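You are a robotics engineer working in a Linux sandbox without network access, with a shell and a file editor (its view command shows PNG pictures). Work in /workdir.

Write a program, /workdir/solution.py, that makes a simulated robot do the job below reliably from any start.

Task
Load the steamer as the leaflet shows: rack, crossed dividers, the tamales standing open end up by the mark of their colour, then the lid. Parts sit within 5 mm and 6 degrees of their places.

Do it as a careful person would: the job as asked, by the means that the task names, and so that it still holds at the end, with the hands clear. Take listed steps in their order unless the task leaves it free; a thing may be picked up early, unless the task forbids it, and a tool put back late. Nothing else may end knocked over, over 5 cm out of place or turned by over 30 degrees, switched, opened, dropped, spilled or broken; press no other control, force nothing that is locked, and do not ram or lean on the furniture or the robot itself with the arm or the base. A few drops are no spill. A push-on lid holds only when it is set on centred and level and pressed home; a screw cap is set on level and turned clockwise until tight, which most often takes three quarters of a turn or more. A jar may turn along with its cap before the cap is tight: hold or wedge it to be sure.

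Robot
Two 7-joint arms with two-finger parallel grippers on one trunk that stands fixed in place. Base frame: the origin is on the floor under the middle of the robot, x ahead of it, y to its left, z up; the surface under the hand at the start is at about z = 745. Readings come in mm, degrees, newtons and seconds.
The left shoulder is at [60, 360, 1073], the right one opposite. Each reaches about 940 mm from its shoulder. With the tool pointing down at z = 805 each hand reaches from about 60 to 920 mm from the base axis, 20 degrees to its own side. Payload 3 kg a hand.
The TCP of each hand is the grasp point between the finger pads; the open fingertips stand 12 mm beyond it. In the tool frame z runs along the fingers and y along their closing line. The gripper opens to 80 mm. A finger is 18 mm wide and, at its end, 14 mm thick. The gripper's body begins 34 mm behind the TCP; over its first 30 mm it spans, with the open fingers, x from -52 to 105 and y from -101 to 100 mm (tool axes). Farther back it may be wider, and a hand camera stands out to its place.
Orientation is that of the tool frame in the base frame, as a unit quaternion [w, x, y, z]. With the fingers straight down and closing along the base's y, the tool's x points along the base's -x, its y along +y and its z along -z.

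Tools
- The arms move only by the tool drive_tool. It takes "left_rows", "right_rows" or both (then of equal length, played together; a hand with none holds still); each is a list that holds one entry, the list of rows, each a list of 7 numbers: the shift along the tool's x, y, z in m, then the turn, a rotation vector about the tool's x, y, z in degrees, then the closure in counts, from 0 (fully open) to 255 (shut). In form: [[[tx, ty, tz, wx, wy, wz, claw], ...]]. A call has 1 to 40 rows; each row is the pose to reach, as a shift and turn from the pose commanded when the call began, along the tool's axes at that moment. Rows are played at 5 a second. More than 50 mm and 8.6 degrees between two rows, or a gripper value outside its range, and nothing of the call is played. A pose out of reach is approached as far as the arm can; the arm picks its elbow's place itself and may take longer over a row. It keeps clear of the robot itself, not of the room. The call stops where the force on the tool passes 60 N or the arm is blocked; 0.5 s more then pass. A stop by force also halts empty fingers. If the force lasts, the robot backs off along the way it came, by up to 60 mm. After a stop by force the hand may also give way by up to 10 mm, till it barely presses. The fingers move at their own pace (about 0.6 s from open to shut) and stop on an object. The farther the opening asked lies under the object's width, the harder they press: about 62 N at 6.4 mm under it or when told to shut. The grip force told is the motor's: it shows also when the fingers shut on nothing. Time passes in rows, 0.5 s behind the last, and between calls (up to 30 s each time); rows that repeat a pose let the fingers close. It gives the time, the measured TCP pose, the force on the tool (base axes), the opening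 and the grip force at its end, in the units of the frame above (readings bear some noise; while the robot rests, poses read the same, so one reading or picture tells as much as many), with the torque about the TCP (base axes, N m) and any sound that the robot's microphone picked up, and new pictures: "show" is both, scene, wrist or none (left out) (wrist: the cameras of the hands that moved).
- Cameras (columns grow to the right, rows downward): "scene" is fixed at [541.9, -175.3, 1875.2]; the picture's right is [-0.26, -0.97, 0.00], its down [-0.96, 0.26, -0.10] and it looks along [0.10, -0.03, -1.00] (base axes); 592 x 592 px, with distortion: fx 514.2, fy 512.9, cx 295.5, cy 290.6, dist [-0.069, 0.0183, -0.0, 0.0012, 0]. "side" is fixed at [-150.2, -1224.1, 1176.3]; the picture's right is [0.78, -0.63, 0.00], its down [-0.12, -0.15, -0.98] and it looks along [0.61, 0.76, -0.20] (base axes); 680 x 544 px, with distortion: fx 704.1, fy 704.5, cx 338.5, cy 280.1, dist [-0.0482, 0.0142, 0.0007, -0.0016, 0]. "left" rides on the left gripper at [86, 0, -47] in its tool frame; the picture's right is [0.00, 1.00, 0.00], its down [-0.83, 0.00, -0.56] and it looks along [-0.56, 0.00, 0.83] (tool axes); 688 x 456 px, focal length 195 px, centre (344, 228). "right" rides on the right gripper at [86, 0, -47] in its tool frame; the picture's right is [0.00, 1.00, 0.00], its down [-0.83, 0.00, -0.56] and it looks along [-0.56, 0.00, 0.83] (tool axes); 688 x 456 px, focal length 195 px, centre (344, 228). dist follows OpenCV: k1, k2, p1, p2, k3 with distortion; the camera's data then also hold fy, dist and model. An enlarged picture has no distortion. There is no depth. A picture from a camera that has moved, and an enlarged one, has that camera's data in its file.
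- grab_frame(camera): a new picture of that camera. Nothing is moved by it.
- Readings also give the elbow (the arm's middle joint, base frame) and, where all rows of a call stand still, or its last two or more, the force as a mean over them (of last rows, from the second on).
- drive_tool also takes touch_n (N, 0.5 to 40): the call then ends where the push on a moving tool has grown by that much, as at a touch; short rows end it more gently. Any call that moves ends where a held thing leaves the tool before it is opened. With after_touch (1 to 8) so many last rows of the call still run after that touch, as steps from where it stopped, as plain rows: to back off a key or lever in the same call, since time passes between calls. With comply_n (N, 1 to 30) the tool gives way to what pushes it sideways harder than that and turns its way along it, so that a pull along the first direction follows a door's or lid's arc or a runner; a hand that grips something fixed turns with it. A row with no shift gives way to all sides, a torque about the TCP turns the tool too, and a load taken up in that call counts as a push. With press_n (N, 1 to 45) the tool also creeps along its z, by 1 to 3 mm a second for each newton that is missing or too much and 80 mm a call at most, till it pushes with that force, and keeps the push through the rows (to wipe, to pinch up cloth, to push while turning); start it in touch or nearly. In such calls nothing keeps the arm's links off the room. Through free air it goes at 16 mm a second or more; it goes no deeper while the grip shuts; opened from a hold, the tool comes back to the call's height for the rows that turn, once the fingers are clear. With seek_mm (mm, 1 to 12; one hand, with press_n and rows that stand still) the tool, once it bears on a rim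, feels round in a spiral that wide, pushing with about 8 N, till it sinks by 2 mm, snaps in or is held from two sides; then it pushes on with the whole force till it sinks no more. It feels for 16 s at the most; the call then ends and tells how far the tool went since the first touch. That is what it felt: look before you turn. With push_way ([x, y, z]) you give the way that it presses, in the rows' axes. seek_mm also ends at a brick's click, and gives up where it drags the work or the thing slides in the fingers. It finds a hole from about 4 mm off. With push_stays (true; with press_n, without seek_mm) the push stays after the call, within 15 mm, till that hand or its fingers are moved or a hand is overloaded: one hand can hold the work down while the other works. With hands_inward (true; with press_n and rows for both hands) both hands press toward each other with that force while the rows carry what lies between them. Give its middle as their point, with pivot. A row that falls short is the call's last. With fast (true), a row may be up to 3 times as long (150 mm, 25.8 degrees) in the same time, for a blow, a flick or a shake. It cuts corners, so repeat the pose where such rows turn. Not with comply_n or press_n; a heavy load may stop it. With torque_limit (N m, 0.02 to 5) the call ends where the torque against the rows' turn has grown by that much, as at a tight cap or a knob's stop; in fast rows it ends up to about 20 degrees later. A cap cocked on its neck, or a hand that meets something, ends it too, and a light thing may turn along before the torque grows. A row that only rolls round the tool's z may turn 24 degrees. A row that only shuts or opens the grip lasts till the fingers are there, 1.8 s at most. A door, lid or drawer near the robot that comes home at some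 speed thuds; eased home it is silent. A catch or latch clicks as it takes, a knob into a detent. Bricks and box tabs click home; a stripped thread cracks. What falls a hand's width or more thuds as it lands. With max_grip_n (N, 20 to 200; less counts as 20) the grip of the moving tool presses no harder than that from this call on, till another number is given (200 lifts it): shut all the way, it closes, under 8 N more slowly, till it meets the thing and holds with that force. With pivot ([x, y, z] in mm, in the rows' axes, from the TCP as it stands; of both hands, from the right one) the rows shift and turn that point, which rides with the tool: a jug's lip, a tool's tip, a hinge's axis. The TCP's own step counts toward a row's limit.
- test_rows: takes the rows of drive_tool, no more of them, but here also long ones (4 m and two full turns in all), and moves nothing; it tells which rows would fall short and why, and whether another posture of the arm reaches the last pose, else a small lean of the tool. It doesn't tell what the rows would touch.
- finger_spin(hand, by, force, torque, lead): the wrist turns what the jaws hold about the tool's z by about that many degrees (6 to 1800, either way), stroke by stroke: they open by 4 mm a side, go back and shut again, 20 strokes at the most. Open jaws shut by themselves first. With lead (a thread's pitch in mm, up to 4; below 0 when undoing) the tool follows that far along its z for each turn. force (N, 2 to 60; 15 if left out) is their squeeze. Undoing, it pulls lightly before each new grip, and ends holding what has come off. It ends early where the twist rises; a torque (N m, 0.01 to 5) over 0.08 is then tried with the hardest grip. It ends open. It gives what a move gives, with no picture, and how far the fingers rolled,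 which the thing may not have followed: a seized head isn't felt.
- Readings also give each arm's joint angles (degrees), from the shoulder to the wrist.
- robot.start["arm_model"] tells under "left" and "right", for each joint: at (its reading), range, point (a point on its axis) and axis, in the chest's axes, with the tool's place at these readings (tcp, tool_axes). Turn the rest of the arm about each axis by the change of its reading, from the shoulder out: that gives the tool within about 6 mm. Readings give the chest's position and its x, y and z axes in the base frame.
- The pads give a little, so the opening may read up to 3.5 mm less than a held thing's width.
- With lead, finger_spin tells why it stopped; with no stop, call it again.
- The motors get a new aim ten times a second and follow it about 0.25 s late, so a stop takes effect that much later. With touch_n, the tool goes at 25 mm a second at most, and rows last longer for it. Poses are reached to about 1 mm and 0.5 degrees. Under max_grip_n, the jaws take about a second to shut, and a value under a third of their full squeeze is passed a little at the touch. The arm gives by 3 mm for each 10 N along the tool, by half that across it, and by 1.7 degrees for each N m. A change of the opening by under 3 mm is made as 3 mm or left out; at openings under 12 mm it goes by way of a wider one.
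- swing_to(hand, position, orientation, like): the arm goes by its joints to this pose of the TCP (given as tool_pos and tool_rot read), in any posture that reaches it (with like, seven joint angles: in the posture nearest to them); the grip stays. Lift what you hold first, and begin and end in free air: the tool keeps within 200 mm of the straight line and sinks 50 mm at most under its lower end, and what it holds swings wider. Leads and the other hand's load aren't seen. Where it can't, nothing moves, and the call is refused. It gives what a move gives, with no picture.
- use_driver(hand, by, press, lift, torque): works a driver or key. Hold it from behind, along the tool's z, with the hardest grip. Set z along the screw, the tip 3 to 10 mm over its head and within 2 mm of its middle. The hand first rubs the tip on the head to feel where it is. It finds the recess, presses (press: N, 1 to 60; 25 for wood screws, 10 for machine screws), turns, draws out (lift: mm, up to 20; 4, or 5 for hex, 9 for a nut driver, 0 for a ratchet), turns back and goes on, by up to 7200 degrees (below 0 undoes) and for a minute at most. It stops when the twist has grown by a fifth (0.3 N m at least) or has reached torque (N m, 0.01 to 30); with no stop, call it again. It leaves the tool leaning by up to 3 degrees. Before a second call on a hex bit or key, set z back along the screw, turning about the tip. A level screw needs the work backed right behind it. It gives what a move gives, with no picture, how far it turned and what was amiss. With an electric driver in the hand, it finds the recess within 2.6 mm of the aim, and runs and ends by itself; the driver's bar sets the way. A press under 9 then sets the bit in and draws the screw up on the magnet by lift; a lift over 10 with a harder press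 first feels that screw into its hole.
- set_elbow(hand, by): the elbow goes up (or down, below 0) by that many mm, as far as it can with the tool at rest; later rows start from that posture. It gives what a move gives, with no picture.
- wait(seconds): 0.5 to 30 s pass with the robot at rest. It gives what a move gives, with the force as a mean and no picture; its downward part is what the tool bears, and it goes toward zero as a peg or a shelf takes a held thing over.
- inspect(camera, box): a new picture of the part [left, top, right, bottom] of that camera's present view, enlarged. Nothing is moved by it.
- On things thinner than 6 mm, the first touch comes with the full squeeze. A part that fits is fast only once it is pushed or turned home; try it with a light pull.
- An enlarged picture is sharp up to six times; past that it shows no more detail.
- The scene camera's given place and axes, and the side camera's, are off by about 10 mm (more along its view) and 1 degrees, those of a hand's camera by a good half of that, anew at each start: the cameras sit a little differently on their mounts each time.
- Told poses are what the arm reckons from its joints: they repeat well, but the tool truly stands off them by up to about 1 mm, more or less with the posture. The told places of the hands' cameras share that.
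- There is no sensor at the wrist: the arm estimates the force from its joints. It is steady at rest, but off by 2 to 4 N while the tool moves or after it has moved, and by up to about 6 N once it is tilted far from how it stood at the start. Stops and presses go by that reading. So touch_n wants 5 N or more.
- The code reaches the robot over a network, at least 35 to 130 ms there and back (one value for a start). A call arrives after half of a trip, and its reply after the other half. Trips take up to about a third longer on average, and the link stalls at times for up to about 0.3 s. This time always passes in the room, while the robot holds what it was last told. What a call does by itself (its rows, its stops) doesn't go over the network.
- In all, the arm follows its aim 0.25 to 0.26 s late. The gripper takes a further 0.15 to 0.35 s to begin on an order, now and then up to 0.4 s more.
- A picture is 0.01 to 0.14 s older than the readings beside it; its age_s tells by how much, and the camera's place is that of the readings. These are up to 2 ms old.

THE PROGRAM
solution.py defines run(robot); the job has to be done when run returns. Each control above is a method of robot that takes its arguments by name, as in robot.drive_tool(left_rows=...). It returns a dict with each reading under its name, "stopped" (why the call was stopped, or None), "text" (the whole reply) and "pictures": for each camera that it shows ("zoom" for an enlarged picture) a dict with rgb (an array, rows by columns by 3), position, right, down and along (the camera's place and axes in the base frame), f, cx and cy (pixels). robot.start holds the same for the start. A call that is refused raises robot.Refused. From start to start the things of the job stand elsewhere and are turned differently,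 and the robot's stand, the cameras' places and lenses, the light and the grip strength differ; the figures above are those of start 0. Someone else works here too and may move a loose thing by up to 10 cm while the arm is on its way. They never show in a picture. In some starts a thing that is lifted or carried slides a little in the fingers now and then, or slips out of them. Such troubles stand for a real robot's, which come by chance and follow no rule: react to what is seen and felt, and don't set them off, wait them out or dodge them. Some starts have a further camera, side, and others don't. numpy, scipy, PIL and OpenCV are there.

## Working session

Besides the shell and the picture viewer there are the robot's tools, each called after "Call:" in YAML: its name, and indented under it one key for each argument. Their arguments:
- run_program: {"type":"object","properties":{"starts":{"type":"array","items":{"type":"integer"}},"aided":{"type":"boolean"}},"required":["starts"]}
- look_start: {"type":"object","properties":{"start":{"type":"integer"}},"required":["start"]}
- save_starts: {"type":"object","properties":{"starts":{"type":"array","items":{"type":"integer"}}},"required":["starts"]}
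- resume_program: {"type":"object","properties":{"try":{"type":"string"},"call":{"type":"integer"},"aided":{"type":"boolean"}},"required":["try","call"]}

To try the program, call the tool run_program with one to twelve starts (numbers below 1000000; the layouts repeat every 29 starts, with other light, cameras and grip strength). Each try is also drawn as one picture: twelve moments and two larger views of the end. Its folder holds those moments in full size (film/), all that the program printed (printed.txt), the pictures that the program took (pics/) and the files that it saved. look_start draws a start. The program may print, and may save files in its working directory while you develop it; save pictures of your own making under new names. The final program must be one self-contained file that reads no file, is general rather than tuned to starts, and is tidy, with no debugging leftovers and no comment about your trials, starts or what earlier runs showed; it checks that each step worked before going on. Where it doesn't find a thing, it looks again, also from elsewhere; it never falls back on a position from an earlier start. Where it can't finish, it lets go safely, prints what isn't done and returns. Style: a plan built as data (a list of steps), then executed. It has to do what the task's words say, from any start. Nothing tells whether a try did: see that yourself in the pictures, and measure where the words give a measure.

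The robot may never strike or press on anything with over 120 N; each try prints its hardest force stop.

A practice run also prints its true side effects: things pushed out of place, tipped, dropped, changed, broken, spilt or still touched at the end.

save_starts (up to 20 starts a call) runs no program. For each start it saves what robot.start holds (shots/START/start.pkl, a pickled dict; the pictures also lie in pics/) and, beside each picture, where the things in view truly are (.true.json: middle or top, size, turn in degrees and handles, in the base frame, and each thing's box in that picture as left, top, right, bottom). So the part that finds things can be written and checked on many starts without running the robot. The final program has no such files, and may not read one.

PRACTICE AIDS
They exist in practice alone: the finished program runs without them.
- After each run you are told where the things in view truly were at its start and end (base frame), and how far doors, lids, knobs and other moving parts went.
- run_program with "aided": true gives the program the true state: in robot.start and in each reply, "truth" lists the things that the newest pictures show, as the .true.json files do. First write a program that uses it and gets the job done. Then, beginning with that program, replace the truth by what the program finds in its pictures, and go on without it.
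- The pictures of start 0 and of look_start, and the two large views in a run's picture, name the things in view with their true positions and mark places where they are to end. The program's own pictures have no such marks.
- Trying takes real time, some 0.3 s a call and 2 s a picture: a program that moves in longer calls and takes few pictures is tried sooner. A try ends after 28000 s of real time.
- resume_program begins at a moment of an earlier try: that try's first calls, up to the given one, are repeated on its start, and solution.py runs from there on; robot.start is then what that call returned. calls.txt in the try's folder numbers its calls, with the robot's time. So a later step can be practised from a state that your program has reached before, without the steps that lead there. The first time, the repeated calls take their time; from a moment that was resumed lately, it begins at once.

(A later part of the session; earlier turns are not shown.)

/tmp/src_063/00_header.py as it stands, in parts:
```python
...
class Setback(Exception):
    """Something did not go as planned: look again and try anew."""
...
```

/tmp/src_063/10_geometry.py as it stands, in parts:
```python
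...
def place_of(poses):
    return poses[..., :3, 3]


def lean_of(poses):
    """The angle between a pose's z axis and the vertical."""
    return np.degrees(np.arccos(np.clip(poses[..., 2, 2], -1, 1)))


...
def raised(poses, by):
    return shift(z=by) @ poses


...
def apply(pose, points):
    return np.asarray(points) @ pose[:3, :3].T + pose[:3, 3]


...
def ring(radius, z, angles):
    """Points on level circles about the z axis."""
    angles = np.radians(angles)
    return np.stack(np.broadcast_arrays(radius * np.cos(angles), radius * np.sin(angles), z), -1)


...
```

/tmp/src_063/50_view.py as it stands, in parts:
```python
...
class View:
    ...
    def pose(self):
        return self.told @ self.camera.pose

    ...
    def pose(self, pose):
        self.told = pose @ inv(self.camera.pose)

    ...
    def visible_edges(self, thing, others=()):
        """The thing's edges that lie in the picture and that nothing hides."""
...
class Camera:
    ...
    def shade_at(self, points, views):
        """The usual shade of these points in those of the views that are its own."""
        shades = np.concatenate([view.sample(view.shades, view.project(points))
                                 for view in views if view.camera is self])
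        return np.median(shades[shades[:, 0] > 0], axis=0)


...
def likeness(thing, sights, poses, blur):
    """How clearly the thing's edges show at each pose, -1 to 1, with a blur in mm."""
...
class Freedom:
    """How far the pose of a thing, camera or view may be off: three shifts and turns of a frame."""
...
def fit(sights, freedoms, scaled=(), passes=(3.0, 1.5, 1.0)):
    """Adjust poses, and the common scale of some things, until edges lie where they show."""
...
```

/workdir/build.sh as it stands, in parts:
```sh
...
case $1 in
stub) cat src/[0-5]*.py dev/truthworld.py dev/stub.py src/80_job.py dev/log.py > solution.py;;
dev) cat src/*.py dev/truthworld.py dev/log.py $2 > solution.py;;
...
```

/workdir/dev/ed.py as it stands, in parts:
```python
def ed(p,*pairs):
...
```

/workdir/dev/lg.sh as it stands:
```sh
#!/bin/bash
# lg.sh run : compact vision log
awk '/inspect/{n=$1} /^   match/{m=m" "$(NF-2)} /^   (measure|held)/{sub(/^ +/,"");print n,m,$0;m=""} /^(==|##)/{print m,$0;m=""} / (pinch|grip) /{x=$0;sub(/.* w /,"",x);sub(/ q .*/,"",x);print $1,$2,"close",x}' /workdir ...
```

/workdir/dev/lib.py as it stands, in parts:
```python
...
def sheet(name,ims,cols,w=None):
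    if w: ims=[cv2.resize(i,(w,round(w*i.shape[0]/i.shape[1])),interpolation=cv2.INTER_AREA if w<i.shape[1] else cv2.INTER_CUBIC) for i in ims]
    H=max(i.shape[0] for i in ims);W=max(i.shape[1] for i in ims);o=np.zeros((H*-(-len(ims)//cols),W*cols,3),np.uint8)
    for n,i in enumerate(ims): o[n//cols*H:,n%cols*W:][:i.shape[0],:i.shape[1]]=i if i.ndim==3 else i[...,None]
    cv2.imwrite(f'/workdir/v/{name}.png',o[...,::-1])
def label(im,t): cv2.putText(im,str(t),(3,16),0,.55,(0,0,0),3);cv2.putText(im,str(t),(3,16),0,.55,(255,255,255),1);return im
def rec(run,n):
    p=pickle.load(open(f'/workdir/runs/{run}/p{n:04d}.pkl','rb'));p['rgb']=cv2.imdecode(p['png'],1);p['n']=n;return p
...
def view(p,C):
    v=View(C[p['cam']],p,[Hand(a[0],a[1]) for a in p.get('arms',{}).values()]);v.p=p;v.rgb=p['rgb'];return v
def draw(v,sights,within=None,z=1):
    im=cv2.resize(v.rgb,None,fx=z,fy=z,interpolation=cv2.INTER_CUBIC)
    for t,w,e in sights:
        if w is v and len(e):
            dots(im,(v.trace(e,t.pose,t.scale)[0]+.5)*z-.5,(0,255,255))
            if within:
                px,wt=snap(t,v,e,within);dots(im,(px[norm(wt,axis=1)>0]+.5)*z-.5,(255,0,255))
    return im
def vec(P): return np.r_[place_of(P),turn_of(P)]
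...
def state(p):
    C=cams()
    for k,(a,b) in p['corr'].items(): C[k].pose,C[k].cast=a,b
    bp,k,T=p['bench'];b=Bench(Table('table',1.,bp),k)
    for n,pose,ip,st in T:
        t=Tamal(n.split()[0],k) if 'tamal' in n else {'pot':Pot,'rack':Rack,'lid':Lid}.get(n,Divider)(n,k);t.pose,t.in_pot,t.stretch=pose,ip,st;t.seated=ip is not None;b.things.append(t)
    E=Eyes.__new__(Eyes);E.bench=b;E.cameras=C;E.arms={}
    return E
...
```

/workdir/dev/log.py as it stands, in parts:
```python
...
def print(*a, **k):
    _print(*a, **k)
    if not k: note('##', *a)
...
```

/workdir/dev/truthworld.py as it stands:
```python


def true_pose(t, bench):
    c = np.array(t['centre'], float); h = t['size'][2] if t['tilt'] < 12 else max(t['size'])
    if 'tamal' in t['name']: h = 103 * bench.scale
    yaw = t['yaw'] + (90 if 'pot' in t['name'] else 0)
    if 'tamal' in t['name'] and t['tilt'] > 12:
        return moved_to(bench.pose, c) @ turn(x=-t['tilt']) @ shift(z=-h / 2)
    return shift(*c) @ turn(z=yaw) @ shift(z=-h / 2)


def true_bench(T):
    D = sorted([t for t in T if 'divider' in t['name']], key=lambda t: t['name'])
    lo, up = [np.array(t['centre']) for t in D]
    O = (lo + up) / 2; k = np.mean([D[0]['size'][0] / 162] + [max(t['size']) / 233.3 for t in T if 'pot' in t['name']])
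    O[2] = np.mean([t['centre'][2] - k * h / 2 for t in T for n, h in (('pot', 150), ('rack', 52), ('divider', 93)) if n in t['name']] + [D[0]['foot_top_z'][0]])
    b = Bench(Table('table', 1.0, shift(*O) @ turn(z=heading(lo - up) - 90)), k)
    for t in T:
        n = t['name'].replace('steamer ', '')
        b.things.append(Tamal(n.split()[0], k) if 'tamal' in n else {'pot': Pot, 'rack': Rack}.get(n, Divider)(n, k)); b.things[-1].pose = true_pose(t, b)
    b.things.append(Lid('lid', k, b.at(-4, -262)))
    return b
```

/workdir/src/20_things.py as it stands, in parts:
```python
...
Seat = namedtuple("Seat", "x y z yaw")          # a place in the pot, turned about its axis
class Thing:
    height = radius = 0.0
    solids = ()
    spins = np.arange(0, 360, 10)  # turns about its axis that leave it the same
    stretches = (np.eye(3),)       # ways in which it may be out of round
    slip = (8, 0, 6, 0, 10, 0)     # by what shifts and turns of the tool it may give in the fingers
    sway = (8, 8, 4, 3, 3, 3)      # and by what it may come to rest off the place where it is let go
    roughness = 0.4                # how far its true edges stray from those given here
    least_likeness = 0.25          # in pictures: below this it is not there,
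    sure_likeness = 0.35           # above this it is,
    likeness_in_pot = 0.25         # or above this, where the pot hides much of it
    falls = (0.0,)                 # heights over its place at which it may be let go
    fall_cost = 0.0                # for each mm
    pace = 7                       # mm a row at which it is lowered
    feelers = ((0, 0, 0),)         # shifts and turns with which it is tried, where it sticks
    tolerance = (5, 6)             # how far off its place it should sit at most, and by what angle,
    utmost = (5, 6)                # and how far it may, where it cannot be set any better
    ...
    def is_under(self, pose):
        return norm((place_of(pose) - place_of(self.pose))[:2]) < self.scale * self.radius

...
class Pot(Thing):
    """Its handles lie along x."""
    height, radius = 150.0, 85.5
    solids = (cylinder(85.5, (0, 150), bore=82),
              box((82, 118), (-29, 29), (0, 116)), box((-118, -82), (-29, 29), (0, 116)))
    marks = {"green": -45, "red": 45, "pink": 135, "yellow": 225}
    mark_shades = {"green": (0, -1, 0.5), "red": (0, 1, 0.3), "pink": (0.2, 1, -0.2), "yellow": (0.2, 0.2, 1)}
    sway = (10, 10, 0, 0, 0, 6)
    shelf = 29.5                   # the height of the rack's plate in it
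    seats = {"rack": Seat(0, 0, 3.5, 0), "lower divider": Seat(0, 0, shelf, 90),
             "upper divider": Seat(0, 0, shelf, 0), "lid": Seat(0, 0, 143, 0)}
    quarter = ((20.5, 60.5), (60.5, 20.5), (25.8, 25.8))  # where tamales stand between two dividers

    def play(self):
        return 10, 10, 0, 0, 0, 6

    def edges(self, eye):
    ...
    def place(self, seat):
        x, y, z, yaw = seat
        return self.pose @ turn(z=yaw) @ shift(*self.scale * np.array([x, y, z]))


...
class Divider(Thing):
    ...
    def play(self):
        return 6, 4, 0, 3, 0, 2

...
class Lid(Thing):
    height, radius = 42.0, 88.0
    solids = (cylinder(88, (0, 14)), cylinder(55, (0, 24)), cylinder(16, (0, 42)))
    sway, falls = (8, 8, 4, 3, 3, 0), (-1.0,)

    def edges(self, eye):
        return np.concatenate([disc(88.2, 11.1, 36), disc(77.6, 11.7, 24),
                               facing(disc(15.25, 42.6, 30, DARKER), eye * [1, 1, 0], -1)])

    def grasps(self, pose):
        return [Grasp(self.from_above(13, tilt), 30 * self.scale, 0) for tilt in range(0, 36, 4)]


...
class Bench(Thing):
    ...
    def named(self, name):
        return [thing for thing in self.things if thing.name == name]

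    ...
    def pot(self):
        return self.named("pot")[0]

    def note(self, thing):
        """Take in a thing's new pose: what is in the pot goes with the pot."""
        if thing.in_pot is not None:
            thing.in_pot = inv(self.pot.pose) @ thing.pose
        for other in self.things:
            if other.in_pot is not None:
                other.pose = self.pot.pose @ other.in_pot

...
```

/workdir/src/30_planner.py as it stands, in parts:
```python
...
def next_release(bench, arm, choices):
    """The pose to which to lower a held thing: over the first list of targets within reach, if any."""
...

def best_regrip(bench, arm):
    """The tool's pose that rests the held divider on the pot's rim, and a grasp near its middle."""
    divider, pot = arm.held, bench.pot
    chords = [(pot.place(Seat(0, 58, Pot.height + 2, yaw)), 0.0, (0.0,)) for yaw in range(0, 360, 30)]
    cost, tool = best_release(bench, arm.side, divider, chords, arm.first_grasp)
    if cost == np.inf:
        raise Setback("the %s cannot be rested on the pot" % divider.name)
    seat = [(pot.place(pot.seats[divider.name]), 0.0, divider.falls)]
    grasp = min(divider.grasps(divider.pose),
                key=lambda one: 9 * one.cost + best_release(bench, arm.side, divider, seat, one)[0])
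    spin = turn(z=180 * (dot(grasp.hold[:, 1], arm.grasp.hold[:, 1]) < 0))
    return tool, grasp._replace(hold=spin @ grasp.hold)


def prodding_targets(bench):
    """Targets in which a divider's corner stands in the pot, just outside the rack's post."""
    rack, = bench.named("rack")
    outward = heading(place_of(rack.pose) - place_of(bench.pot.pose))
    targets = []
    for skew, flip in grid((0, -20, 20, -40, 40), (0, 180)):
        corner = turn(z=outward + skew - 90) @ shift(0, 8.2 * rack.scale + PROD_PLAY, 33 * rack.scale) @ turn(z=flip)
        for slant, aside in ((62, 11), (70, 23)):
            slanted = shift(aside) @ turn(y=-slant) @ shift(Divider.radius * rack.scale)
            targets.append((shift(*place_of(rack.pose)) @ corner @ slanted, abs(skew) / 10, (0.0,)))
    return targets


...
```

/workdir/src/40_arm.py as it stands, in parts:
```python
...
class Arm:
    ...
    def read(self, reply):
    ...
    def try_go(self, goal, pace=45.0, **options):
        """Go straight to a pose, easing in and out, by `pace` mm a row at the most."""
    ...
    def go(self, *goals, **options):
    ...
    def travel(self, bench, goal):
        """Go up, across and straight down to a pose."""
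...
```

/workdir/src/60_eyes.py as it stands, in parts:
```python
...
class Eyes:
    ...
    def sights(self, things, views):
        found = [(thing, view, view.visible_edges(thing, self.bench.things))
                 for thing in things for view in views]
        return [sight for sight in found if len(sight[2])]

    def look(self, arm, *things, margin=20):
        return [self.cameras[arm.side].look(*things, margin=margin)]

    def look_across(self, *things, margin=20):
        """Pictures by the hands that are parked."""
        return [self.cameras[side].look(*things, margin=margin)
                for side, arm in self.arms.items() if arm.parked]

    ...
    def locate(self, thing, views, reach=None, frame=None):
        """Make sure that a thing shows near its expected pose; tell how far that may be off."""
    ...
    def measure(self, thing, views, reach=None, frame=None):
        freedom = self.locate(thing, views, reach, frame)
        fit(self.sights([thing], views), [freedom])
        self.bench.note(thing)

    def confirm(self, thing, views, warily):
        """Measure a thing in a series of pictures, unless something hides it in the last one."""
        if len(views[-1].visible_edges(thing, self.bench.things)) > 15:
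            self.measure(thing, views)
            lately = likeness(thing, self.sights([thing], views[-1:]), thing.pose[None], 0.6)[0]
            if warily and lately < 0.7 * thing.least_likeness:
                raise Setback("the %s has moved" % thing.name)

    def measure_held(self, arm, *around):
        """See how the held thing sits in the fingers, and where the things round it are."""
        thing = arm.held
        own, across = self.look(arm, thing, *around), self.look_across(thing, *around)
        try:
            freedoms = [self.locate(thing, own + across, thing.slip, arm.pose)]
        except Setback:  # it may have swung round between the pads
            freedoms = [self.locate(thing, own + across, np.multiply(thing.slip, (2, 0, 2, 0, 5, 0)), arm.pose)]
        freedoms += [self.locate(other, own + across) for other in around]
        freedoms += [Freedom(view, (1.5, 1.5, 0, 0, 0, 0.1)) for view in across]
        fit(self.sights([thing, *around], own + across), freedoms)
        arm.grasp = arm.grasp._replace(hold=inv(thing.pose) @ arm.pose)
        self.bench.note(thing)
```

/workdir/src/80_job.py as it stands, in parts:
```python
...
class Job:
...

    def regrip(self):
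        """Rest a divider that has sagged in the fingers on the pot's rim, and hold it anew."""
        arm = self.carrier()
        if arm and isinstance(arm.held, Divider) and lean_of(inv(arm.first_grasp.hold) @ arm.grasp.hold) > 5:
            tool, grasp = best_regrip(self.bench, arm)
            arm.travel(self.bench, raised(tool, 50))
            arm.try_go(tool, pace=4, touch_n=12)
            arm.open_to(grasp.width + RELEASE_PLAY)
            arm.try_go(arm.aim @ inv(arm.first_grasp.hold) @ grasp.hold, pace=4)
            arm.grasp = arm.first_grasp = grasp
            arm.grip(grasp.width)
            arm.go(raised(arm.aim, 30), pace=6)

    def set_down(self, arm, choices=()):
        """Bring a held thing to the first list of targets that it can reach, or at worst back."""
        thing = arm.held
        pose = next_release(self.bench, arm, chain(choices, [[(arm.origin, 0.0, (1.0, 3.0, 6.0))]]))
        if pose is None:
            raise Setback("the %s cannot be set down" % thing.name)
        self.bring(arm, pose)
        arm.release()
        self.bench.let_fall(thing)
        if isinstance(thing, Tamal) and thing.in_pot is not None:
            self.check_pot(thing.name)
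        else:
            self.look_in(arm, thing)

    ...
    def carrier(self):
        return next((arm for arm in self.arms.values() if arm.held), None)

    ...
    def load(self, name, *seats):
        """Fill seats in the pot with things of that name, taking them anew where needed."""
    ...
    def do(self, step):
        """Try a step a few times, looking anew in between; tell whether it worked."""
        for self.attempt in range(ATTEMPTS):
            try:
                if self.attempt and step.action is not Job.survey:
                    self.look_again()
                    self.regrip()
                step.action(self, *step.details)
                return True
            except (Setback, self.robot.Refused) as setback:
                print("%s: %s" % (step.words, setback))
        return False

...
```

```bash
cd /workdir; grep -E "regrip|^##" runs/067_start275/log.txt | head -9 | sed -E 's/ +/ /g' | cut -c1-190; echo; awk '/== approach lid/{f=1} f' runs/067_start282/log.txt | grep -E "held|lower|^##|grip " | grep -v inspect | sed -E 's/ q \[.*\]//; s/ +/ /g' | cut -c1-170 | head -24; echo; awk '/== approach lid/{f=1} f' runs/067_start305/log.txt | grep -E "held|lower|^##|grip " | grep -v inspect | sed -E 's/ q \[.*\]//; s/ +/ /g' | cut -c1-170; ls runs/067_start282/p08[12]*
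```

```text
## put in the lower divider: the lower divider has shifted in the fingers
141 244.0 r cross travel regrip [ 656.6 -208.4 1070. ] F [-1.7 -0.3 -0.6] w 2.2 21.1 q [ 24 17 -4 96 -23 77 -63]
142 248.5 r regrip [ 657.2 -207.4 1021.8] F [0.8 2.5 0.3] w 2.2 21.0 q [ 24 19 -4 101 -24 70 -60]
143 249.8 r regrip [ 656.6 -208.4 1020.6] F [-1.6 -0.2 -0.5] w 6.6 0.1 q [ 24 19 -4 100 -24 71 -60]
144 251.4 r regrip [ 656.2 -211.7 1021.3] F [-1.6 0.7 -0.5] w 6.6 0.1 q [ 14 14 0 108 0 58 -77]
145 252.4 r grip regrip [ 656.2 -211.7 1021.2] F [-1.6 0.7 -0.4] w 0.0 16.5 q [ 14 14 0 108 0 58 -77]
146 254.7 r regrip [ 657.1 -211.2 1051. ] F [-1.9 -0.3 -0.8] w 0.0 17.1 q [ 14 12 0 105 0 62 -77]
## put in the lower divider: the lower divider has slipped out
## put in the lower divider: the lower divider does not show

803 1219.1 r grip close_on take [ 814.2 -437.6 797.6] F [-0.3 2.7 0.2] w 30.3 37.0
 held [ 0.6 0.1 20.8] lid ? pot err [-5.3 4.6 1.1] lean 0.2/0 yaw 0.2
 held [ 0.1 -0.2 20.7] lid ? pot err [-6.4 5.1 0.8] lean 0.2/0 yaw 0.2
820 1236.0 r lower bring set_down [ 681.5 -185.7 943.2] F [ 0.2 2.5 -1.9] w 30.3 36.6 stopped in row 4 (right hand): the force on the tool changed by as much as was asked
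## ! 820 right lower bring set_down [ 0.2 2.5 -1.9] ['stopped in row 4 (right hand): the force on the to']
821 1237.1 r lower bring set_down [ 682.4 -185.9 951.3] F [ 0.4 1.9 -4.1] w 30.3 37.3
## put on the lid: the lid does not go down
 held [-1.5 0.3 22.2] lid ? pot err [-3.8 2.6 0.9] lean 0.0/0 yaw 0.1
 held [-0.9 0.6 20.2] lid ? pot err [-4.7 2.9 0.9] lean 0.0/0 yaw 0.2
850 1274.4 r lower bring set_down [ 684.7 -187.2 943.8] F [ 0.6 2.1 -1.3] w 30.3 37.1 stopped in row 4 (right hand): the force on the tool changed by as much as was asked
## ! 850 right lower bring set_down [ 0.6 2.1 -1.3] ['stopped in row 4 (right hand): the force on the to']
851 1275.4 r lower bring set_down [ 684.7 -187.5 951.9] F [-0.5 1.2 -3. ] w 30.3 37.0
## put on the lid: the lid does not go down
 held [-0.7 0.7 20.3] lid ? pot err [-4.5 3.2 1.2] lean 0.1/0 yaw 0.2
 held [-0.9 0.7 20.1] lid ? pot err [-6.3 3.1 1.2] lean 0.1/0 yaw 0.0
887 1320.7 r lower bring set_down [ 683. -188.1 943.4] F [-0.9 1.2 -2.4] w 30.3 36.2 stopped in row 4 (right hand): the force on the tool changed by as much as was asked;
## ! 887 right lower bring set_down [-0.9 1.2 -2.4] ['stopped in row 4 (right hand): the force on the to']
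888 1321.7 r lower bring set_down [ 683.3 -187.9 951.7] F [-0.1 2. -4.1] w 30.3 37.0
## put on the lid: the lid does not go down
 held [-0.3 0.4 19.7] lid ? pot err [-4. 2.8 1.1] lean 0.1/0 yaw 0.2
 held [-0.5 0.5 20.3] lid ? pot err [-5.4 4. 1.1] lean 0.1/0 yaw 0.2
930 1373.1 r lower bring set_down [ 684. -186.7 942.7] F [ 0.4 0.7 -3.4] w 30.3 36.6 stopped in row 4 (right hand): the force on the tool changed by as much as was asked;
## ! 930 right lower bring set_down [ 0.4 0.7 -3.4] ['stopped in row 4 (right hand): the force on the to']
931 1374.2 r lower bring set_down [ 683.3 -187.3 951.5] F [-0.1 0.8 -4.3] w 30.3 36.8

820 1197.1 r grip close_on take [ 847.9 -451. 808.3] F [1.3 0.2 3.1] w 31.7 62.9
 held [-2.2 0.3 21.6] lid ? pot err [-1.5 1. 0.7] lean 0.2/0 yaw 0.4
 held [-2.1 0.2 21.5] lid ? pot err [-1. 1.1 0.8] lean 0.2/0 yaw 0.5
838 1215.0 r lower bring set_down [ 725.9 -201.5 956.2] F [ 0.5 -2. -0.8] w 31.7 63.0 stopped in row 4 (right hand): the force on the tool changed by as much as was asked
## ! 838 right lower bring set_down [ 0.5 -2. -0.8] ['stopped in row 4 (right hand): the force on the to']
## The steamer is loaded.
runs/067_start282/p0815.pkl
runs/067_start282/p0816.pkl
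runs/067_start282/p0825.pkl
```

```bash
cd /workdir && grep -n "measure_held" runs/067_start282/log.txt | tail -24 | head -4; cat > /tmp/t2.py <<'EOF'
exec(open('/workdir/dev/lib.py').read())
import re
ims=[]
ns=[int(l.split()[0]) for l in open('runs/067_start282/log.txt') if 'measure_held' in l and 'inspect' in l][-24:][:2]
for n in ns:
    p=rec('067_start282',n);E=state(p);v=view(p,E.cameras);t=E.bench.pot
    s=E.sights([t],[v]); print(n,len(s and s[0][2]),likeness(t,s,t.pose[None],0.6),place_of(t.pose))
    ims.append(label(draw(v,s),n))
sheet('e2',ims,2,688)
EOF
python3 /tmp/t2.py
```

```text
1286:840 inspect right measure_held bring set_down
1287:841 inspect left look_across measure_held bring
1293:844 inspect right measure_held bring set_down
1294:845 inspect left look_across measure_held bring
840 0 [0.] [ 687.85 -189.29  755.12]
841 102 [0.17] [ 687.85 -189.29  755.12]
```

View /workdir/v/e2.png

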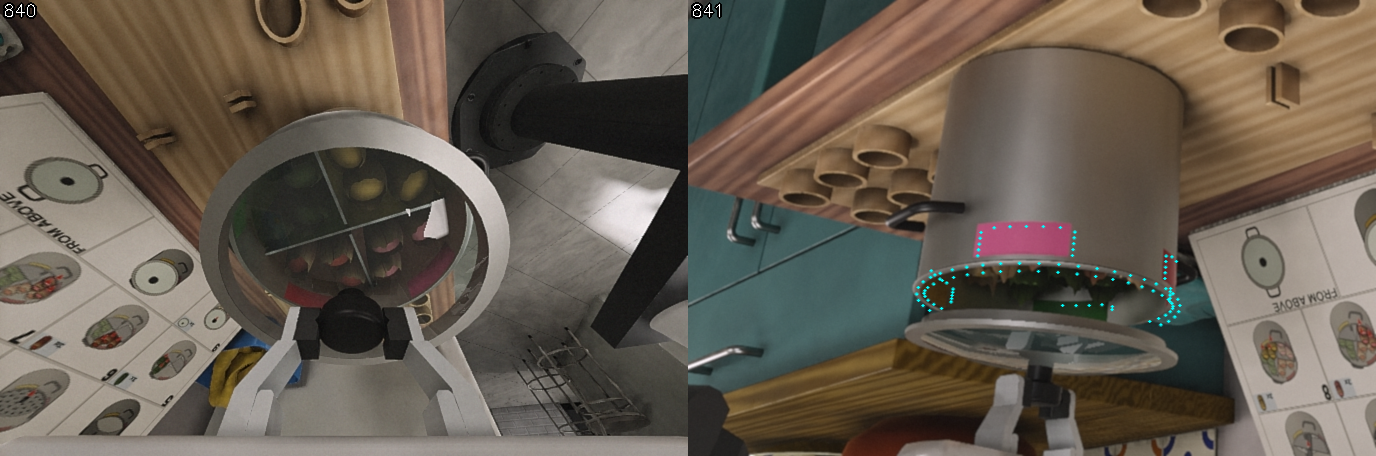

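```bash
cd /workdir && python3 - <<'EOF'
import sys; sys.path.insert(0,'dev')
from ed import ed
ed('src/60_eyes.py',
('    def confirm',None),
'''    def hidden(self, thing, view):
        return len(view.visible_edges(thing, self.bench.things)) < thing.least_edges

    def confirm(self, thing, views, warily):
        """Measure a thing in a series of pictures, unless something hides it in the last one."""
        if not self.hidden(thing, views[-1]):
            self.measure(thing, views)
            lately = likeness(thing, self.sights([thing], views[-1:]), thing.pose[None], 0.6)[0]
            if warily and lately < 0.7 * thing.least_likeness:
                raise Setback("the %s has moved" % thing.name)

    def measure_held(self, arm, *around):
        """See how the held thing sits in the fingers, and where the things round it are."""
        thing, freedoms = arm.held, []
        own, across = self.look(arm, thing, *around), self.look_across(thing, *around)
        for other in around:
            freedoms.append(self.locate(other, own + across))
            if self.hidden(other, own[0]):  # what is known of it is truer than what shows from afar
                known = freedoms.pop().expected
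                for view in across:
                    view.pose = known @ inv(other.pose) @ view.pose
                other.pose = known
        try:
            freedoms.append(self.locate(thing, own + across, thing.slip, arm.pose))
        except Setback:  # it may have swung round between the pads
            freedoms.append(self.locate(thing, own + across, np.multiply(thing.slip, (2, 0, 2, 0, 4, 0)), arm.pose))
        freedoms += [Freedom(view, (1.5, 1.5, 0, 0, 0, 0.1)) for view in across]
        fit(self.sights([thing, *around], own + across), freedoms)
        arm.grasp = arm.grasp._replace(hold=inv(thing.pose) @ arm.pose)
        self.bench.note(thing)
'''.replace('(2, 0, 2, 0, 4, 0)','(2, 0, 2, 0, 5, 0)'))
ed('src/30_planner.py',('def best_regrip','def prodding_targets'),'')
ed('src/80_job.py',
('    def regrip','    def set_down(self, arm'),
'''    def right_divider(self):
        """Rest a divider that has swung in the fingers on the pot's rim, and turn the hand back on it."""
        bench, arm = self.bench, self.carrier()
        if arm and isinstance(arm.held, Divider) and lean_of(inv(arm.first_grasp.hold) @ arm.grasp.hold) > 5:
            chords = [(bench.pot.place(Seat(0, 55, Pot.height + 2, yaw)), 0.0, (0.0,)) for yaw in range(0, 360, 30)]
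            pose = next_release(bench, arm, [chords])
            if pose is not None:
                arm.travel(bench, raised(pose @ arm.grasp.hold, 20))
                for arm.grasp in (arm.grasp, arm.first_grasp):
                    arm.try_go(pose @ arm.grasp.hold, pace=4, touch_n=15)
                arm.go(raised(arm.aim, 25), pace=6)

''',
'self.regrip()','self.right_divider()')
ed('src/20_things.py',
'''    least_likeness = 0.25          # in pictures: below this it is not there,''',
'''    least_edges = 16               # with fewer in sight it counts as hidden
    least_likeness = 0.25          # in pictures: below this it is not there,''',
'''    sway = (10, 10, 0, 0, 0, 6)
''','''    sway, least_edges = (10, 10, 0, 0, 0, 6), 30
''',
'''        return 6, 4, 0, 3, 0, 2''','''        return (6, 4, 0, 3, 0, 2) if self.in_pot is None else (3, 6, 3, 6, 0, 14)''',
'''    sway, falls = (8, 8, 4, 3, 3, 0), (-1.0,)
''','''    sway, falls = (8, 8, 4, 3, 3, 0), (-1.0,)
    feelers = ((0, 0, 0), *ring(3, 0, range(0, 360, 60)))
''')
EOF
cat > /tmp/t3.py <<'EOF'
exec(open('/workdir/dev/lib.py').read())
import collections
res=collections.defaultdict(list)
for run in ['067_start282','067_start305','067_start284','066_start272','066_start280','066_start278','064_start267']:
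    ns=[int(l.split()[0]) for l in open(f'runs/{run}/log.txt') if 'measure_held' in l and 'inspect' in l and 'across' not in l]
    for n in ns:
        p=rec(run,n);E=state(p);v=view(p,E.cameras);t=E.bench.pot
        h=E.bench.things[p['arms'][p['cam']][2]]
        if t.is_under(h.pose) or isinstance(h,Divider): res[type(h).__name__].append(len(v.visible_edges(t,E.bench.things)))
for k,v in res.items(): print(k,len(v),np.percentile(v,[0,5,25,50,75,100]))
EOF
python3 /tmp/t3.py; dev/lg.sh 067_start282 | grep -E "held|approach" | sed -E 's/^[0-9]+ //; s/inpot.*pot \[/pot [/' | cut -c1-110 | awk 'NR%3!=2' | head -36
```

```text
Rack 14 [ 5.   8.9 24.  25.5 28.  32. ]
Divider 38 [ 79.    86.8  109.75 126.5  128.   132.  ]
Tamal 170 [ 73.    82.    91.   106.   110.75 133.  ]
Lid 26 [0. 0. 0. 0. 0. 6.]
 == approach pot right 0
 == approach rack left 12
0.51 0.56 held [-4.8 -0.4 28.7] rack [0.5 0.7 0.7] 0.3/0 pot [0.5 1.7 0.6] 0.1/0 yaw 0.4
 == approach lower right 10
0.33 0.40 held [10.5 -0.7 49.1] lower [0. -0.7 0.] 0.2/0 yaw -0.1 pot [-0.1 1. 1.] 0.1/0 yaw 0.3
 == approach upper right 3
0.37 0.38 held [11.6 -0.4 49.4] upper [0.1 0.9 -1.4] 0.8/0 yaw 0.4 pot [-0.2 1.5 1.7] 0.2/0 yaw 0.3
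 == approach green right 5
0.41 0.38 held [1.7 -0.3 52.9] green [0.7 0. -1.] 1.9/1 pot [-1.5 1.3 1.9] 0.3/0 yaw 0.3
 == approach green right 5
0.44 0.37 held [1.7 -0.2 53.8] green [0.4 -1. -0.6] 1.9/0 pot [-1.7 1.9 1.5] 0.4/0 yaw 0.4
 == approach green right 5
0.38 0.39 held [3.5 -0.2 53.5] green [-1.2 0.2 -0.5] 0.7/0 pot [-1. 1. 1.9] 0.7/0 yaw 0.3
 == approach red right 5
0.31 0.37 held [2.4 -0.1 53.2] red [-0.2 0.4 2.7] 1.4/1 pot [-0.4 1.2 1.7] 0.8/0 yaw 0.4
 == approach red right 0
0.30 0.37 held [0.8 0. 54.6] red [-0.3 0.9 -0.3] 1.2/1 pot [-0.4 2.2 2.] 0.9/0 yaw 0.4
 == approach red right 5
0.32 0.40 held [3.3 -0.2 51.6] red [-0.3 0.4 0.3] 0.6/0 pot [-1.7 2. 2.] 0.9/0 yaw 0.4
 == approach pink right 5
0.33 0.38 held [-5. 0. 50.3] pink [-1.5 0.2 2.1] 1.2/2 pot [-2.1 2. 1.7] 1.0/0 yaw 0.5
 == approach pink left 5
0.38 0.51 held [5.8 -0. 51.4] pink [-0.2 2.7 1.9] 2.3/0 pot [-0.7 3.3 1.3] 0.7/0 yaw 0.3
 == approach pink right 5
0.38 0.38 held [-4.1 -0.1 52.3] pink [-1.4 0.2 2.1] 0.7/1 pot [-0.7 0.9 1.5] 0.6/0 yaw 0.8
 == approach yellow right 5
0.39 0.38 held [5. -0. 53.5] yellow [-0.7 -0. 1.2] 0.8/1 pot [-1.1 0.9 1.8] 0.6/0 yaw 0.4
 == approach yellow right 15
0.44 0.30 held [8.4 -0.1 54.5] yellow [-2.6 0.3 -0.5] 3.0/1 pot [0.1 2.5 1.7] 0.7/0 yaw 0.3
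0.45 0.32 held [6.6 0. 56.1] yellow [-3.1 0.5 -1.1] 1.7/1 pot [0.2 2.4 1.3] 0.3/0 yaw 0.4
0.46 0.30 held [7.1 0.1 56.4] yellow [-1.9 -0.3 -1.6] 0.5/1 pot [0.2 2.4 1.5] 0.3/0 yaw 0.5
0.41 0.32 held [5.9 -0.3 52.] yellow [-1.2 1.4 0.4] 0.4/0 pot [0.3 1. 1.7] 0.4/0 yaw 0.4
0.42 0.32 held [3.9 -0.2 52.9] yellow [-2.4 2.7 -0.7] 1.2/0 pot [0.1 1.1 1.7] 0.3/0 yaw 0.1
0.39 0.39 held [0.6 0.1 20.8] lid ? pot [-5.3 4.6 1.1] 0.2/0 yaw 0.2
0.36 0.44 held [0.1 -0.2 20.7] lid ? pot [-6.4 5.1 0.8] 0.2/0 yaw 0.2
0.35 0.44 held [-0.9 0.6 20.2] lid ? pot [-4.7 2.9 0.9] 0.0/0 yaw 0.2
```

```bash
cd /workdir && dev/lg.sh 067_start284 | grep -v close | awk '{a[NR]=$0} /met something/{n=NR} END{for(i=n-16;i<=n+28;i++)print a[i]}' | cut -c1-140
```

```text
301 0.48 0.58 held [-5. -0. 54.] green [0.6 -1. 1.1] 0.3/1 inpot [21.8 -62.9 218.1] pot [0.3 -0.7 -0.5] 0.1/0 yaw -0.0
314 0.62 0.29 m green [0.3 -2.2 -0.1] 3.4/0 inpot [62. -18.5 85.]
314 0.28 m green [1.7 -0.7 0.3] 0.7/0 inpot [21.6 -62. 85.3]
 == approach green right 5
318 0.38 m green [-0.3 -0.2 1.] 0.0/0
320 0.37 m green [-0.4 -0.2 0.9] 0.0/0
322 0.38 m green [-0.4 -0.2 0.9] 0.0/0
348 0.47 0.57 held [3.6 0.1 50.2] green [0.3 -0.4 1.] 1.2/1 inpot [25.7 -26.6 233.] pot [-0.1 -0.6 -0.4] 0.1/0 yaw -0.0
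355 0.47 0.57 held [3.6 0.1 49.9] green [0.1 0. 1.5] 0.1/2 inpot [26.9 -26.9 218.3] pot [-0.2 -0.6 -0.2] 0.2/0 yaw -0.1
362 0.63 0.29 m green [-0.3 -0.4 0.3] 1.9/0 inpot [62.2 -20.1 85.1]
362 0.30 m green [-0.9 0.4 1.6] 2.9/0 inpot [23.9 -62.9 85.2]
362 0.35 m green [8.8 5.1 -0.] 13.3/0 inpot [17.1 -34.7 83.7]
 == approach green right 14
366 0.32 m green [7.8 4.3 0.2] 11.9/0 inpot [18.1 -33.8 84.]
368 0.32 m green [7.7 4.1 0.3] 11.8/0 inpot [18.2 -33.7 84.]
 ## ! 369 right approach take [0.1 0.3 1.3] ['stopped in row 3 (right hand): the force on the to']
 ## stand each green by its mark: the right hand met something
391 0.62 0.62 m pot [-0.4 -0.4 -0.2] 0.4/0 yaw 0.2
391 0.58 0.58 m lid ?
391 0.38 0.38 m red [0.2 0.2 1.1] 0.0/0
391 0.41 0.41 m pink [-1.2 -0.4 1.1] 0.0/0
391 0.41 0.41 m yellow [-0.8 -0.8 1.1] 0.1/0
391 0.39 0.39 m red [0.4 -1.6 0.8] 0.1/0
391 0.41 0.41 m pink [-0.4 1.6 0.9] 0.0/0
391 0.39 0.39 m yellow [-0.5 -0.9 1.] 0.1/0
392 0.59 0.35 0.38 m green [10. 6.8 -1.4] 15.1/0 inpot [16.6 -36.2 83.4]
392 0.39 0.39 m red [-0.5 1. 0.9] 0.0/0
392 0.36 0.36 m pink [-0.2 1. 1.3] 0.0/0
392 0.33 0.33 m yellow [-0.4 0.5 1.] 0.0/0
 ## stand each green by its mark: no grasp brings the green tamal to its place
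419 0.61 0.61 m pot [-0.5 -0.5 0.] 0.5/0 yaw 0.1
419 0.59 0.59 m lid ?
419 0.40 0.40 m red [0.2 -0.1 1.3] 0.1/0
419 0.40 0.40 m pink [-1.6 -0.1 1.4] 0.0/0
419 0.36 0.36 m yellow [-0.9 -0.4 1.4] 0.1/0
419 0.39 0.39 m red [0.2 -1.1 0.9] 0.1/0
419 0.41 0.41 m pink [-0.4 1.6 1.1] 0.1/0
419 0.44 0.44 m yellow [-1. -0.3 1.2] 0.1/0
420 0.59 0.38 0.37 m green [9.7 5.9 -1.] 14.5/0 inpot [16.8 -35.4 83.5]
420 0.36 0.36 m red [-0.7 0.9 1.1] 0.0/0
420 0.35 0.35 m pink [-0.3 1.1 1.5] 0.1/0
420 0.38 0.38 m yellow [-0.5 0.7 1.3] 0.0/0
 == approach red right 5
424 0.36 m red [0.5 -0.7 0.9] 0.1/0
426 0.35 m red [0.7 -0.6 0.9] 0.1/0
```

```bash
cd /workdir && cat > /tmp/t2.py <<'EOF'
exec(open('/workdir/dev/lib.py').read())
ims=[]
p=rec('067_start284',392);E=state(p);v=view(p,E.cameras);pot=E.bench.pot
known=E.locate(pot,[v]).expected; fit(E.sights([pot],[v]),[Freedom(pot,(3,3,0,0,0,1))]); v.pose,pot.pose=known@inv(pot.pose)@v.pose,known
s=E.sights([t for t in E.bench.things if t.name=='green tamal'],[v]); ims.append(v.rgb); ims.append(label(draw(v,s),392))
ns=[int(l.split()[0]) for l in open('runs/067_start282/log.txt') if 'measure_held' in l and 'inspect right' in l]
p=rec('067_start282',ns[-16]);E=state(p);v=view(p,E.cameras);t=E.bench.pot
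s=E.sights([t],[v]); print(E.bench.scale,[x['size'] for x in p['truth'] if 'pot' in x['name']],{k:vec(c.pose) for k,c in E.cameras.items()})
ims.append(label(draw(v,s),'282'))
sheet('e3',ims,3,600)
EOF
python3 /tmp/t2.py
```

```text
0.9861943934744095 [[169.0, 230.0, 148.0]] {'scene': array([-18.03,  -6.98,  -2.7 ,  -0.18,  -0.26,   0.81]), 'left': array([ 7.58,  0.37, -0.86,  0.26, -0.21, -0.33]), 'right': array([-3.58, -2.44, -5.64, -0.21,  0.14, -0.33])}
```

View /workdir/v/e3.png

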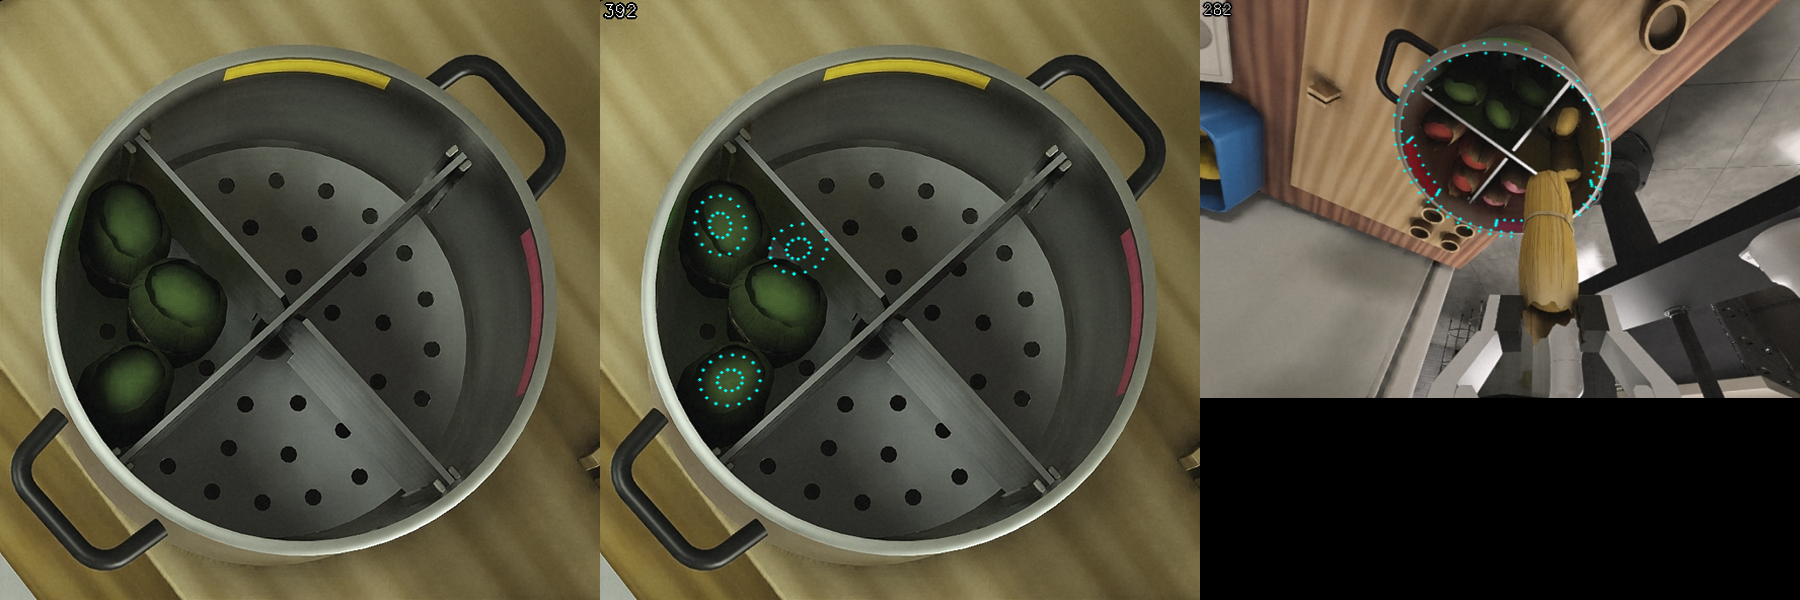

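```bash
cd /workdir && ls dev; cat > dev/inpot3.py <<'EOF'
exec(open('/workdir/dev/lib.py').read())
import collections
data=[]
for run in sorted(d.split('/')[-1] for d in glob.glob('/workdir/runs/06[3-7]_*')):
    try: L=[l for l in open(f'runs/{run}/log.txt') if 'inspect' in l]
    except OSError: continue
    ns=[int(l.split()[0]) for l in L if 'check_pot set_down' in l]
    dn=[int(l.split()[0]) for l in L if 'look_down survey' in l][-2:]
    if not ns: continue
    nxt=[int(l.split()[0]) for l in L if int(l.split()[0])>dn[-1]][0]
    E0=state(rec(run,nxt)); vs=[view(rec(run,n),E0.cameras) for n in dn]; cam=E0.cameras['scene']
    fill={c:[cam.shade_at(apply(one.pose, one.scale*ring(3,94,range(0,360,45))),vs)-cam.cast for one in E0.bench.named(c+' tamal') if not one.fallen] for c in Pot.marks}
    del vs
    p=rec(run,ns[-1]);E=state(p);v=view(p,E.cameras);pot=E.bench.pot
    known=E.locate(pot,[v]).expected; fit(E.sights([pot],[v]),[Freedom(pot,(3,3,0,0,0,1))]); v.pose,pot.pose=known@inv(pot.pose)@v.pose,known
    cam=E.cameras['scene']
    seen={c:[cam.shade_at(np.array(x['centre'])+pot.scale*ring(4,42.5,range(0,360,45)),[v])-cam.cast for x in p['truth'] if x['name']==c+' tamal' and norm(np.array(x['centre'])[:2]-place_of(pot.pose)[:2])<80] for c in Pot.marks}
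    data.append((run,fill,seen))
    print(run[4:],'green learnt',*[np.round(x,2) for x in sorted(fill['green'],key=first)],'| pot',*[np.round(x,2) for x in sorted(seen['green'],key=first)[::2]])
pickle.dump(data,open('/tmp/fill.pkl','wb'))
EOF
python3 dev/inpot3.py | sed -E 's/ +/ /g;s/\[ /[/g;s/ \]/]/g'
```

```text
base0.py
brd.py
brd2.py
brd3.py
brd4.py
c1.py
c2.py
cal.pkl
carry.py
dbg1.py
dbg_lean.py
dims.json
dims.py
e1.py
e2.py
e3.py
ed.py
fake.py
fill.py
fk.py
fk2.py
layouts.py
lean.py
lean2.py
lean3.py
lg.sh
lib.py
log.py
mem.py
moves.py
names.py
near.py
pics.py
plan_all.py
prod_all.py
rank.py
room.py
s1.py
s2.py
s3.py
s4.py
s5.py
s6.py
s7.py
show.py
spots.py
stub.py
surv.py
t.py
truthworld.py
wedge_stats.py
x1.py
x2.py
x3.py
x4.py
x5.py
x6.py
x7.py
x8.py
x9.py
start231 green learnt [-0.72 -0.41 0.75] [-0.58 -0.4 0.76] [-0.58 -0.4 0.77] | pot [-0.7 -0.39 0.69] [-0.63 -0.4 0.76]
start242 green learnt [-0.67 -0.38 0.83] [-0.59 -0.38 0.84] [-0.56 -0.38 0.84] | pot [-0.83 -0.35 0.73] [-0.53 -0.39 0.85]
start248 green learnt [-0.62 -0.41 0.66] [-0.43 -0.43 0.71] [-0.34 -0.42 0.71] | pot [-0.48 -0.4 0.67] [-0.29 -0.43 0.74]
start250 green learnt [-0.96 -0.29 0.46] [-0.62 -0.33 0.67] [-0.33 -0.33 0.71] | pot [-0.76 -0.32 0.57] [-0.45 -0.34 0.74]
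start261 green learnt [-1.01 -0.37 0.68] [-0.73 -0.44 0.81] [-0.41 -0.44 0.82] | pot [-0.79 -0.39 0.71] [-0.66 -0.43 0.82]
start264 green learnt [-0.54 -0.4 0.75] [-0.51 -0.41 0.77] [-0.47 -0.41 0.77] | pot [-0.53 -0.39 0.73] [-0.49 -0.41 0.77]
start267 green learnt [-0.65 -0.46 0.93] [-0.59 -0.48 0.9] [-0.57 -0.46 0.9] | pot [-0.66 -0.46 0.89] [-0.5 -0.43 0.92]
start269 green learnt [-0.74 -0.4 0.63] [-0.68 -0.41 0.65] [-0.6 -0.41 0.65] | pot [-0.76 -0.38 0.61] [-0.6 -0.4 0.67]
start285 green learnt [-0.66 -0.49 0.82] [-0.58 -0.49 0.82] [-0.51 -0.48 0.81] | pot [-0.67 -0.46 0.73] [-0.51 -0.48 0.85]
start272 green learnt [-0.58 -0.39 0.7] [-0.44 -0.42 0.74] [-0.43 -0.39 0.72] | pot [-0.6 -0.37 0.61] [-0.46 -0.42 0.71]
start273 green learnt [-0.92 -0.4 0.58] [-0.78 -0.46 0.71] [-0.66 -0.45 0.74] | pot [-0.81 -0.43 0.66] [-0.73 -0.45 0.72]
start274 green learnt [-0.74 -0.41 0.71] [-0.63 -0.43 0.73] [-0.63 -0.44 0.72] | pot [-0.8 -0.41 0.62] [-0.6 -0.43 0.75]
start276 green learnt [-0.67 -0.41 0.74] [-0.66 -0.42 0.73] [-0.66 -0.43 0.74] | pot [-0.86 -0.38 0.6] [-0.66 -0.43 0.72]
start292 green learnt [-0.72 -0.41 0.72] [-0.71 -0.43 0.73] [-0.63 -0.43 0.74] | pot [-0.76 -0.4 0.67] [-0.63 -0.43 0.74]
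start272 green learnt [-0.59 -0.39 0.69] [-0.45 -0.42 0.74] [-0.45 -0.39 0.71] | pot [-0.64 -0.38 0.64] [-0.46 -0.44 0.75]
start278 green learnt [-0.74 -0.41 0.75] [-0.6 -0.39 0.75] [-0.6 -0.43 0.78] | pot [-0.87 -0.36 0.63] [-0.66 -0.41 0.75]
start280 green learnt [-0.74 -0.5 0.78] [-0.65 -0.5 0.8] [-0.57 -0.49 0.8] | pot [-0.8 -0.46 0.71] [-0.65 -0.49 0.79]
start281 green learnt [-0.7 -0.48 0.78] [-0.66 -0.48 0.78] [-0.57 -0.49 0.79] | pot [-0.7 -0.51 0.82] [-0.6 -0.49 0.75]
start282 green learnt [-0.73 -0.41 0.86] [-0.68 -0.4 0.86] [-0.66 -0.41 0.86] | pot [-0.79 -0.4 0.78] [-0.71 -0.39 0.89]
start283 green learnt [-1.38 -0.29 0.52] [-1.37 -0.31 0.54] [-0.69 -0.38 0.77] | pot [-1.37 -0.31 0.53] [-1.08 -0.38 0.71]
start284 green learnt [-1.34 -0.19 0.21] [-1.06 -0.36 0.58] [-0.45 -0.42 0.71] | pot [-0.77 -0.42 0.62] [-0.61 -0.43 0.7]
start286 green learnt [-0.59 -0.4 0.66] [-0.48 -0.41 0.71] [-0.44 -0.41 0.72] | pot [-0.62 -0.41 0.67] [-0.49 -0.41 0.71]
start305 green learnt [-0.55 -0.35 0.7] [-0.47 -0.36 0.7] [-0.46 -0.37 0.72] | pot [-0.51 -0.37 0.7] [-0.43 -0.37 0.74]
```

```bash
cd /workdir && python3 - <<'EOF'
import pickle,numpy as np
D=pickle.load(open('/tmp/fill.pkl','rb'))
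def sc(s,f):
    o=(s-f)*(0,2.5,2);return max(1-o@o,0)-0.3
rules={'min':lambda F,s:sc(s,F[0]),'median':lambda F,s:sc(s,np.median(F,0)),'mean':lambda F,s:sc(s,np.mean(F,0)),'best':lambda F,s:max(sc(s,f) for f in F)}
for k in (0.15,0.25,0.35):
    rules['slope%.2f'%k]=lambda F,s,k=k:sc(s,np.median(F,0)*(1+k*(s[0]-np.median(F,0)[0])))
for c in ('green','red','pink','yellow'):
    print(c)
    for n,r in rules.items():
        v=[r(sorted(f[c],key=lambda x:x[0]),s) for _,f,S in D for s in S[c]]
        print('  ',n,np.percentile(v,[0,3,10,50]).round(2))
EOF
```

```text
green
   min [-0.3  -0.23  0.6   0.69]
   median [0.55 0.61 0.65 0.69]
   mean [0.47 0.59 0.64 0.69]
   best [0.6  0.63 0.66 0.7 ]
   slope0.15 [0.59 0.64 0.67 0.69]
   slope0.25 [0.62 0.65 0.68 0.69]
   slope0.35 [0.64 0.67 0.68 0.69]
red
   min [0.4  0.49 0.59 0.68]
   median [0.5  0.6  0.63 0.69]
   mean [0.5  0.61 0.63 0.69]
   best [0.51 0.63 0.65 0.69]
   slope0.15 [0.53 0.6  0.66 0.69]
   slope0.25 [0.45 0.53 0.63 0.69]
   slope0.35 [0.34 0.41 0.55 0.69]
pink
   min [0.56 0.64 0.66 0.69]
   median [0.25 0.34 0.61 0.69]
   mean [0.47 0.54 0.62 0.69]
   best [0.63 0.65 0.67 0.69]
   slope0.15 [-0.03  0.16  0.54  0.68]
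   slope0.25 [-0.26  0.06  0.49  0.67]
   slope0.35 [-0.3  -0.06  0.42  0.66]
yellow
   min [0.52 0.56 0.62 0.68]
   median [0.6  0.64 0.66 0.69]
   mean [0.59 0.66 0.67 0.7 ]
   best [0.61 0.64 0.67 0.69]
   slope0.15 [0.51 0.59 0.64 0.69]
   slope0.25 [0.44 0.52 0.63 0.68]
   slope0.35 [0.35 0.41 0.61 0.67]
```

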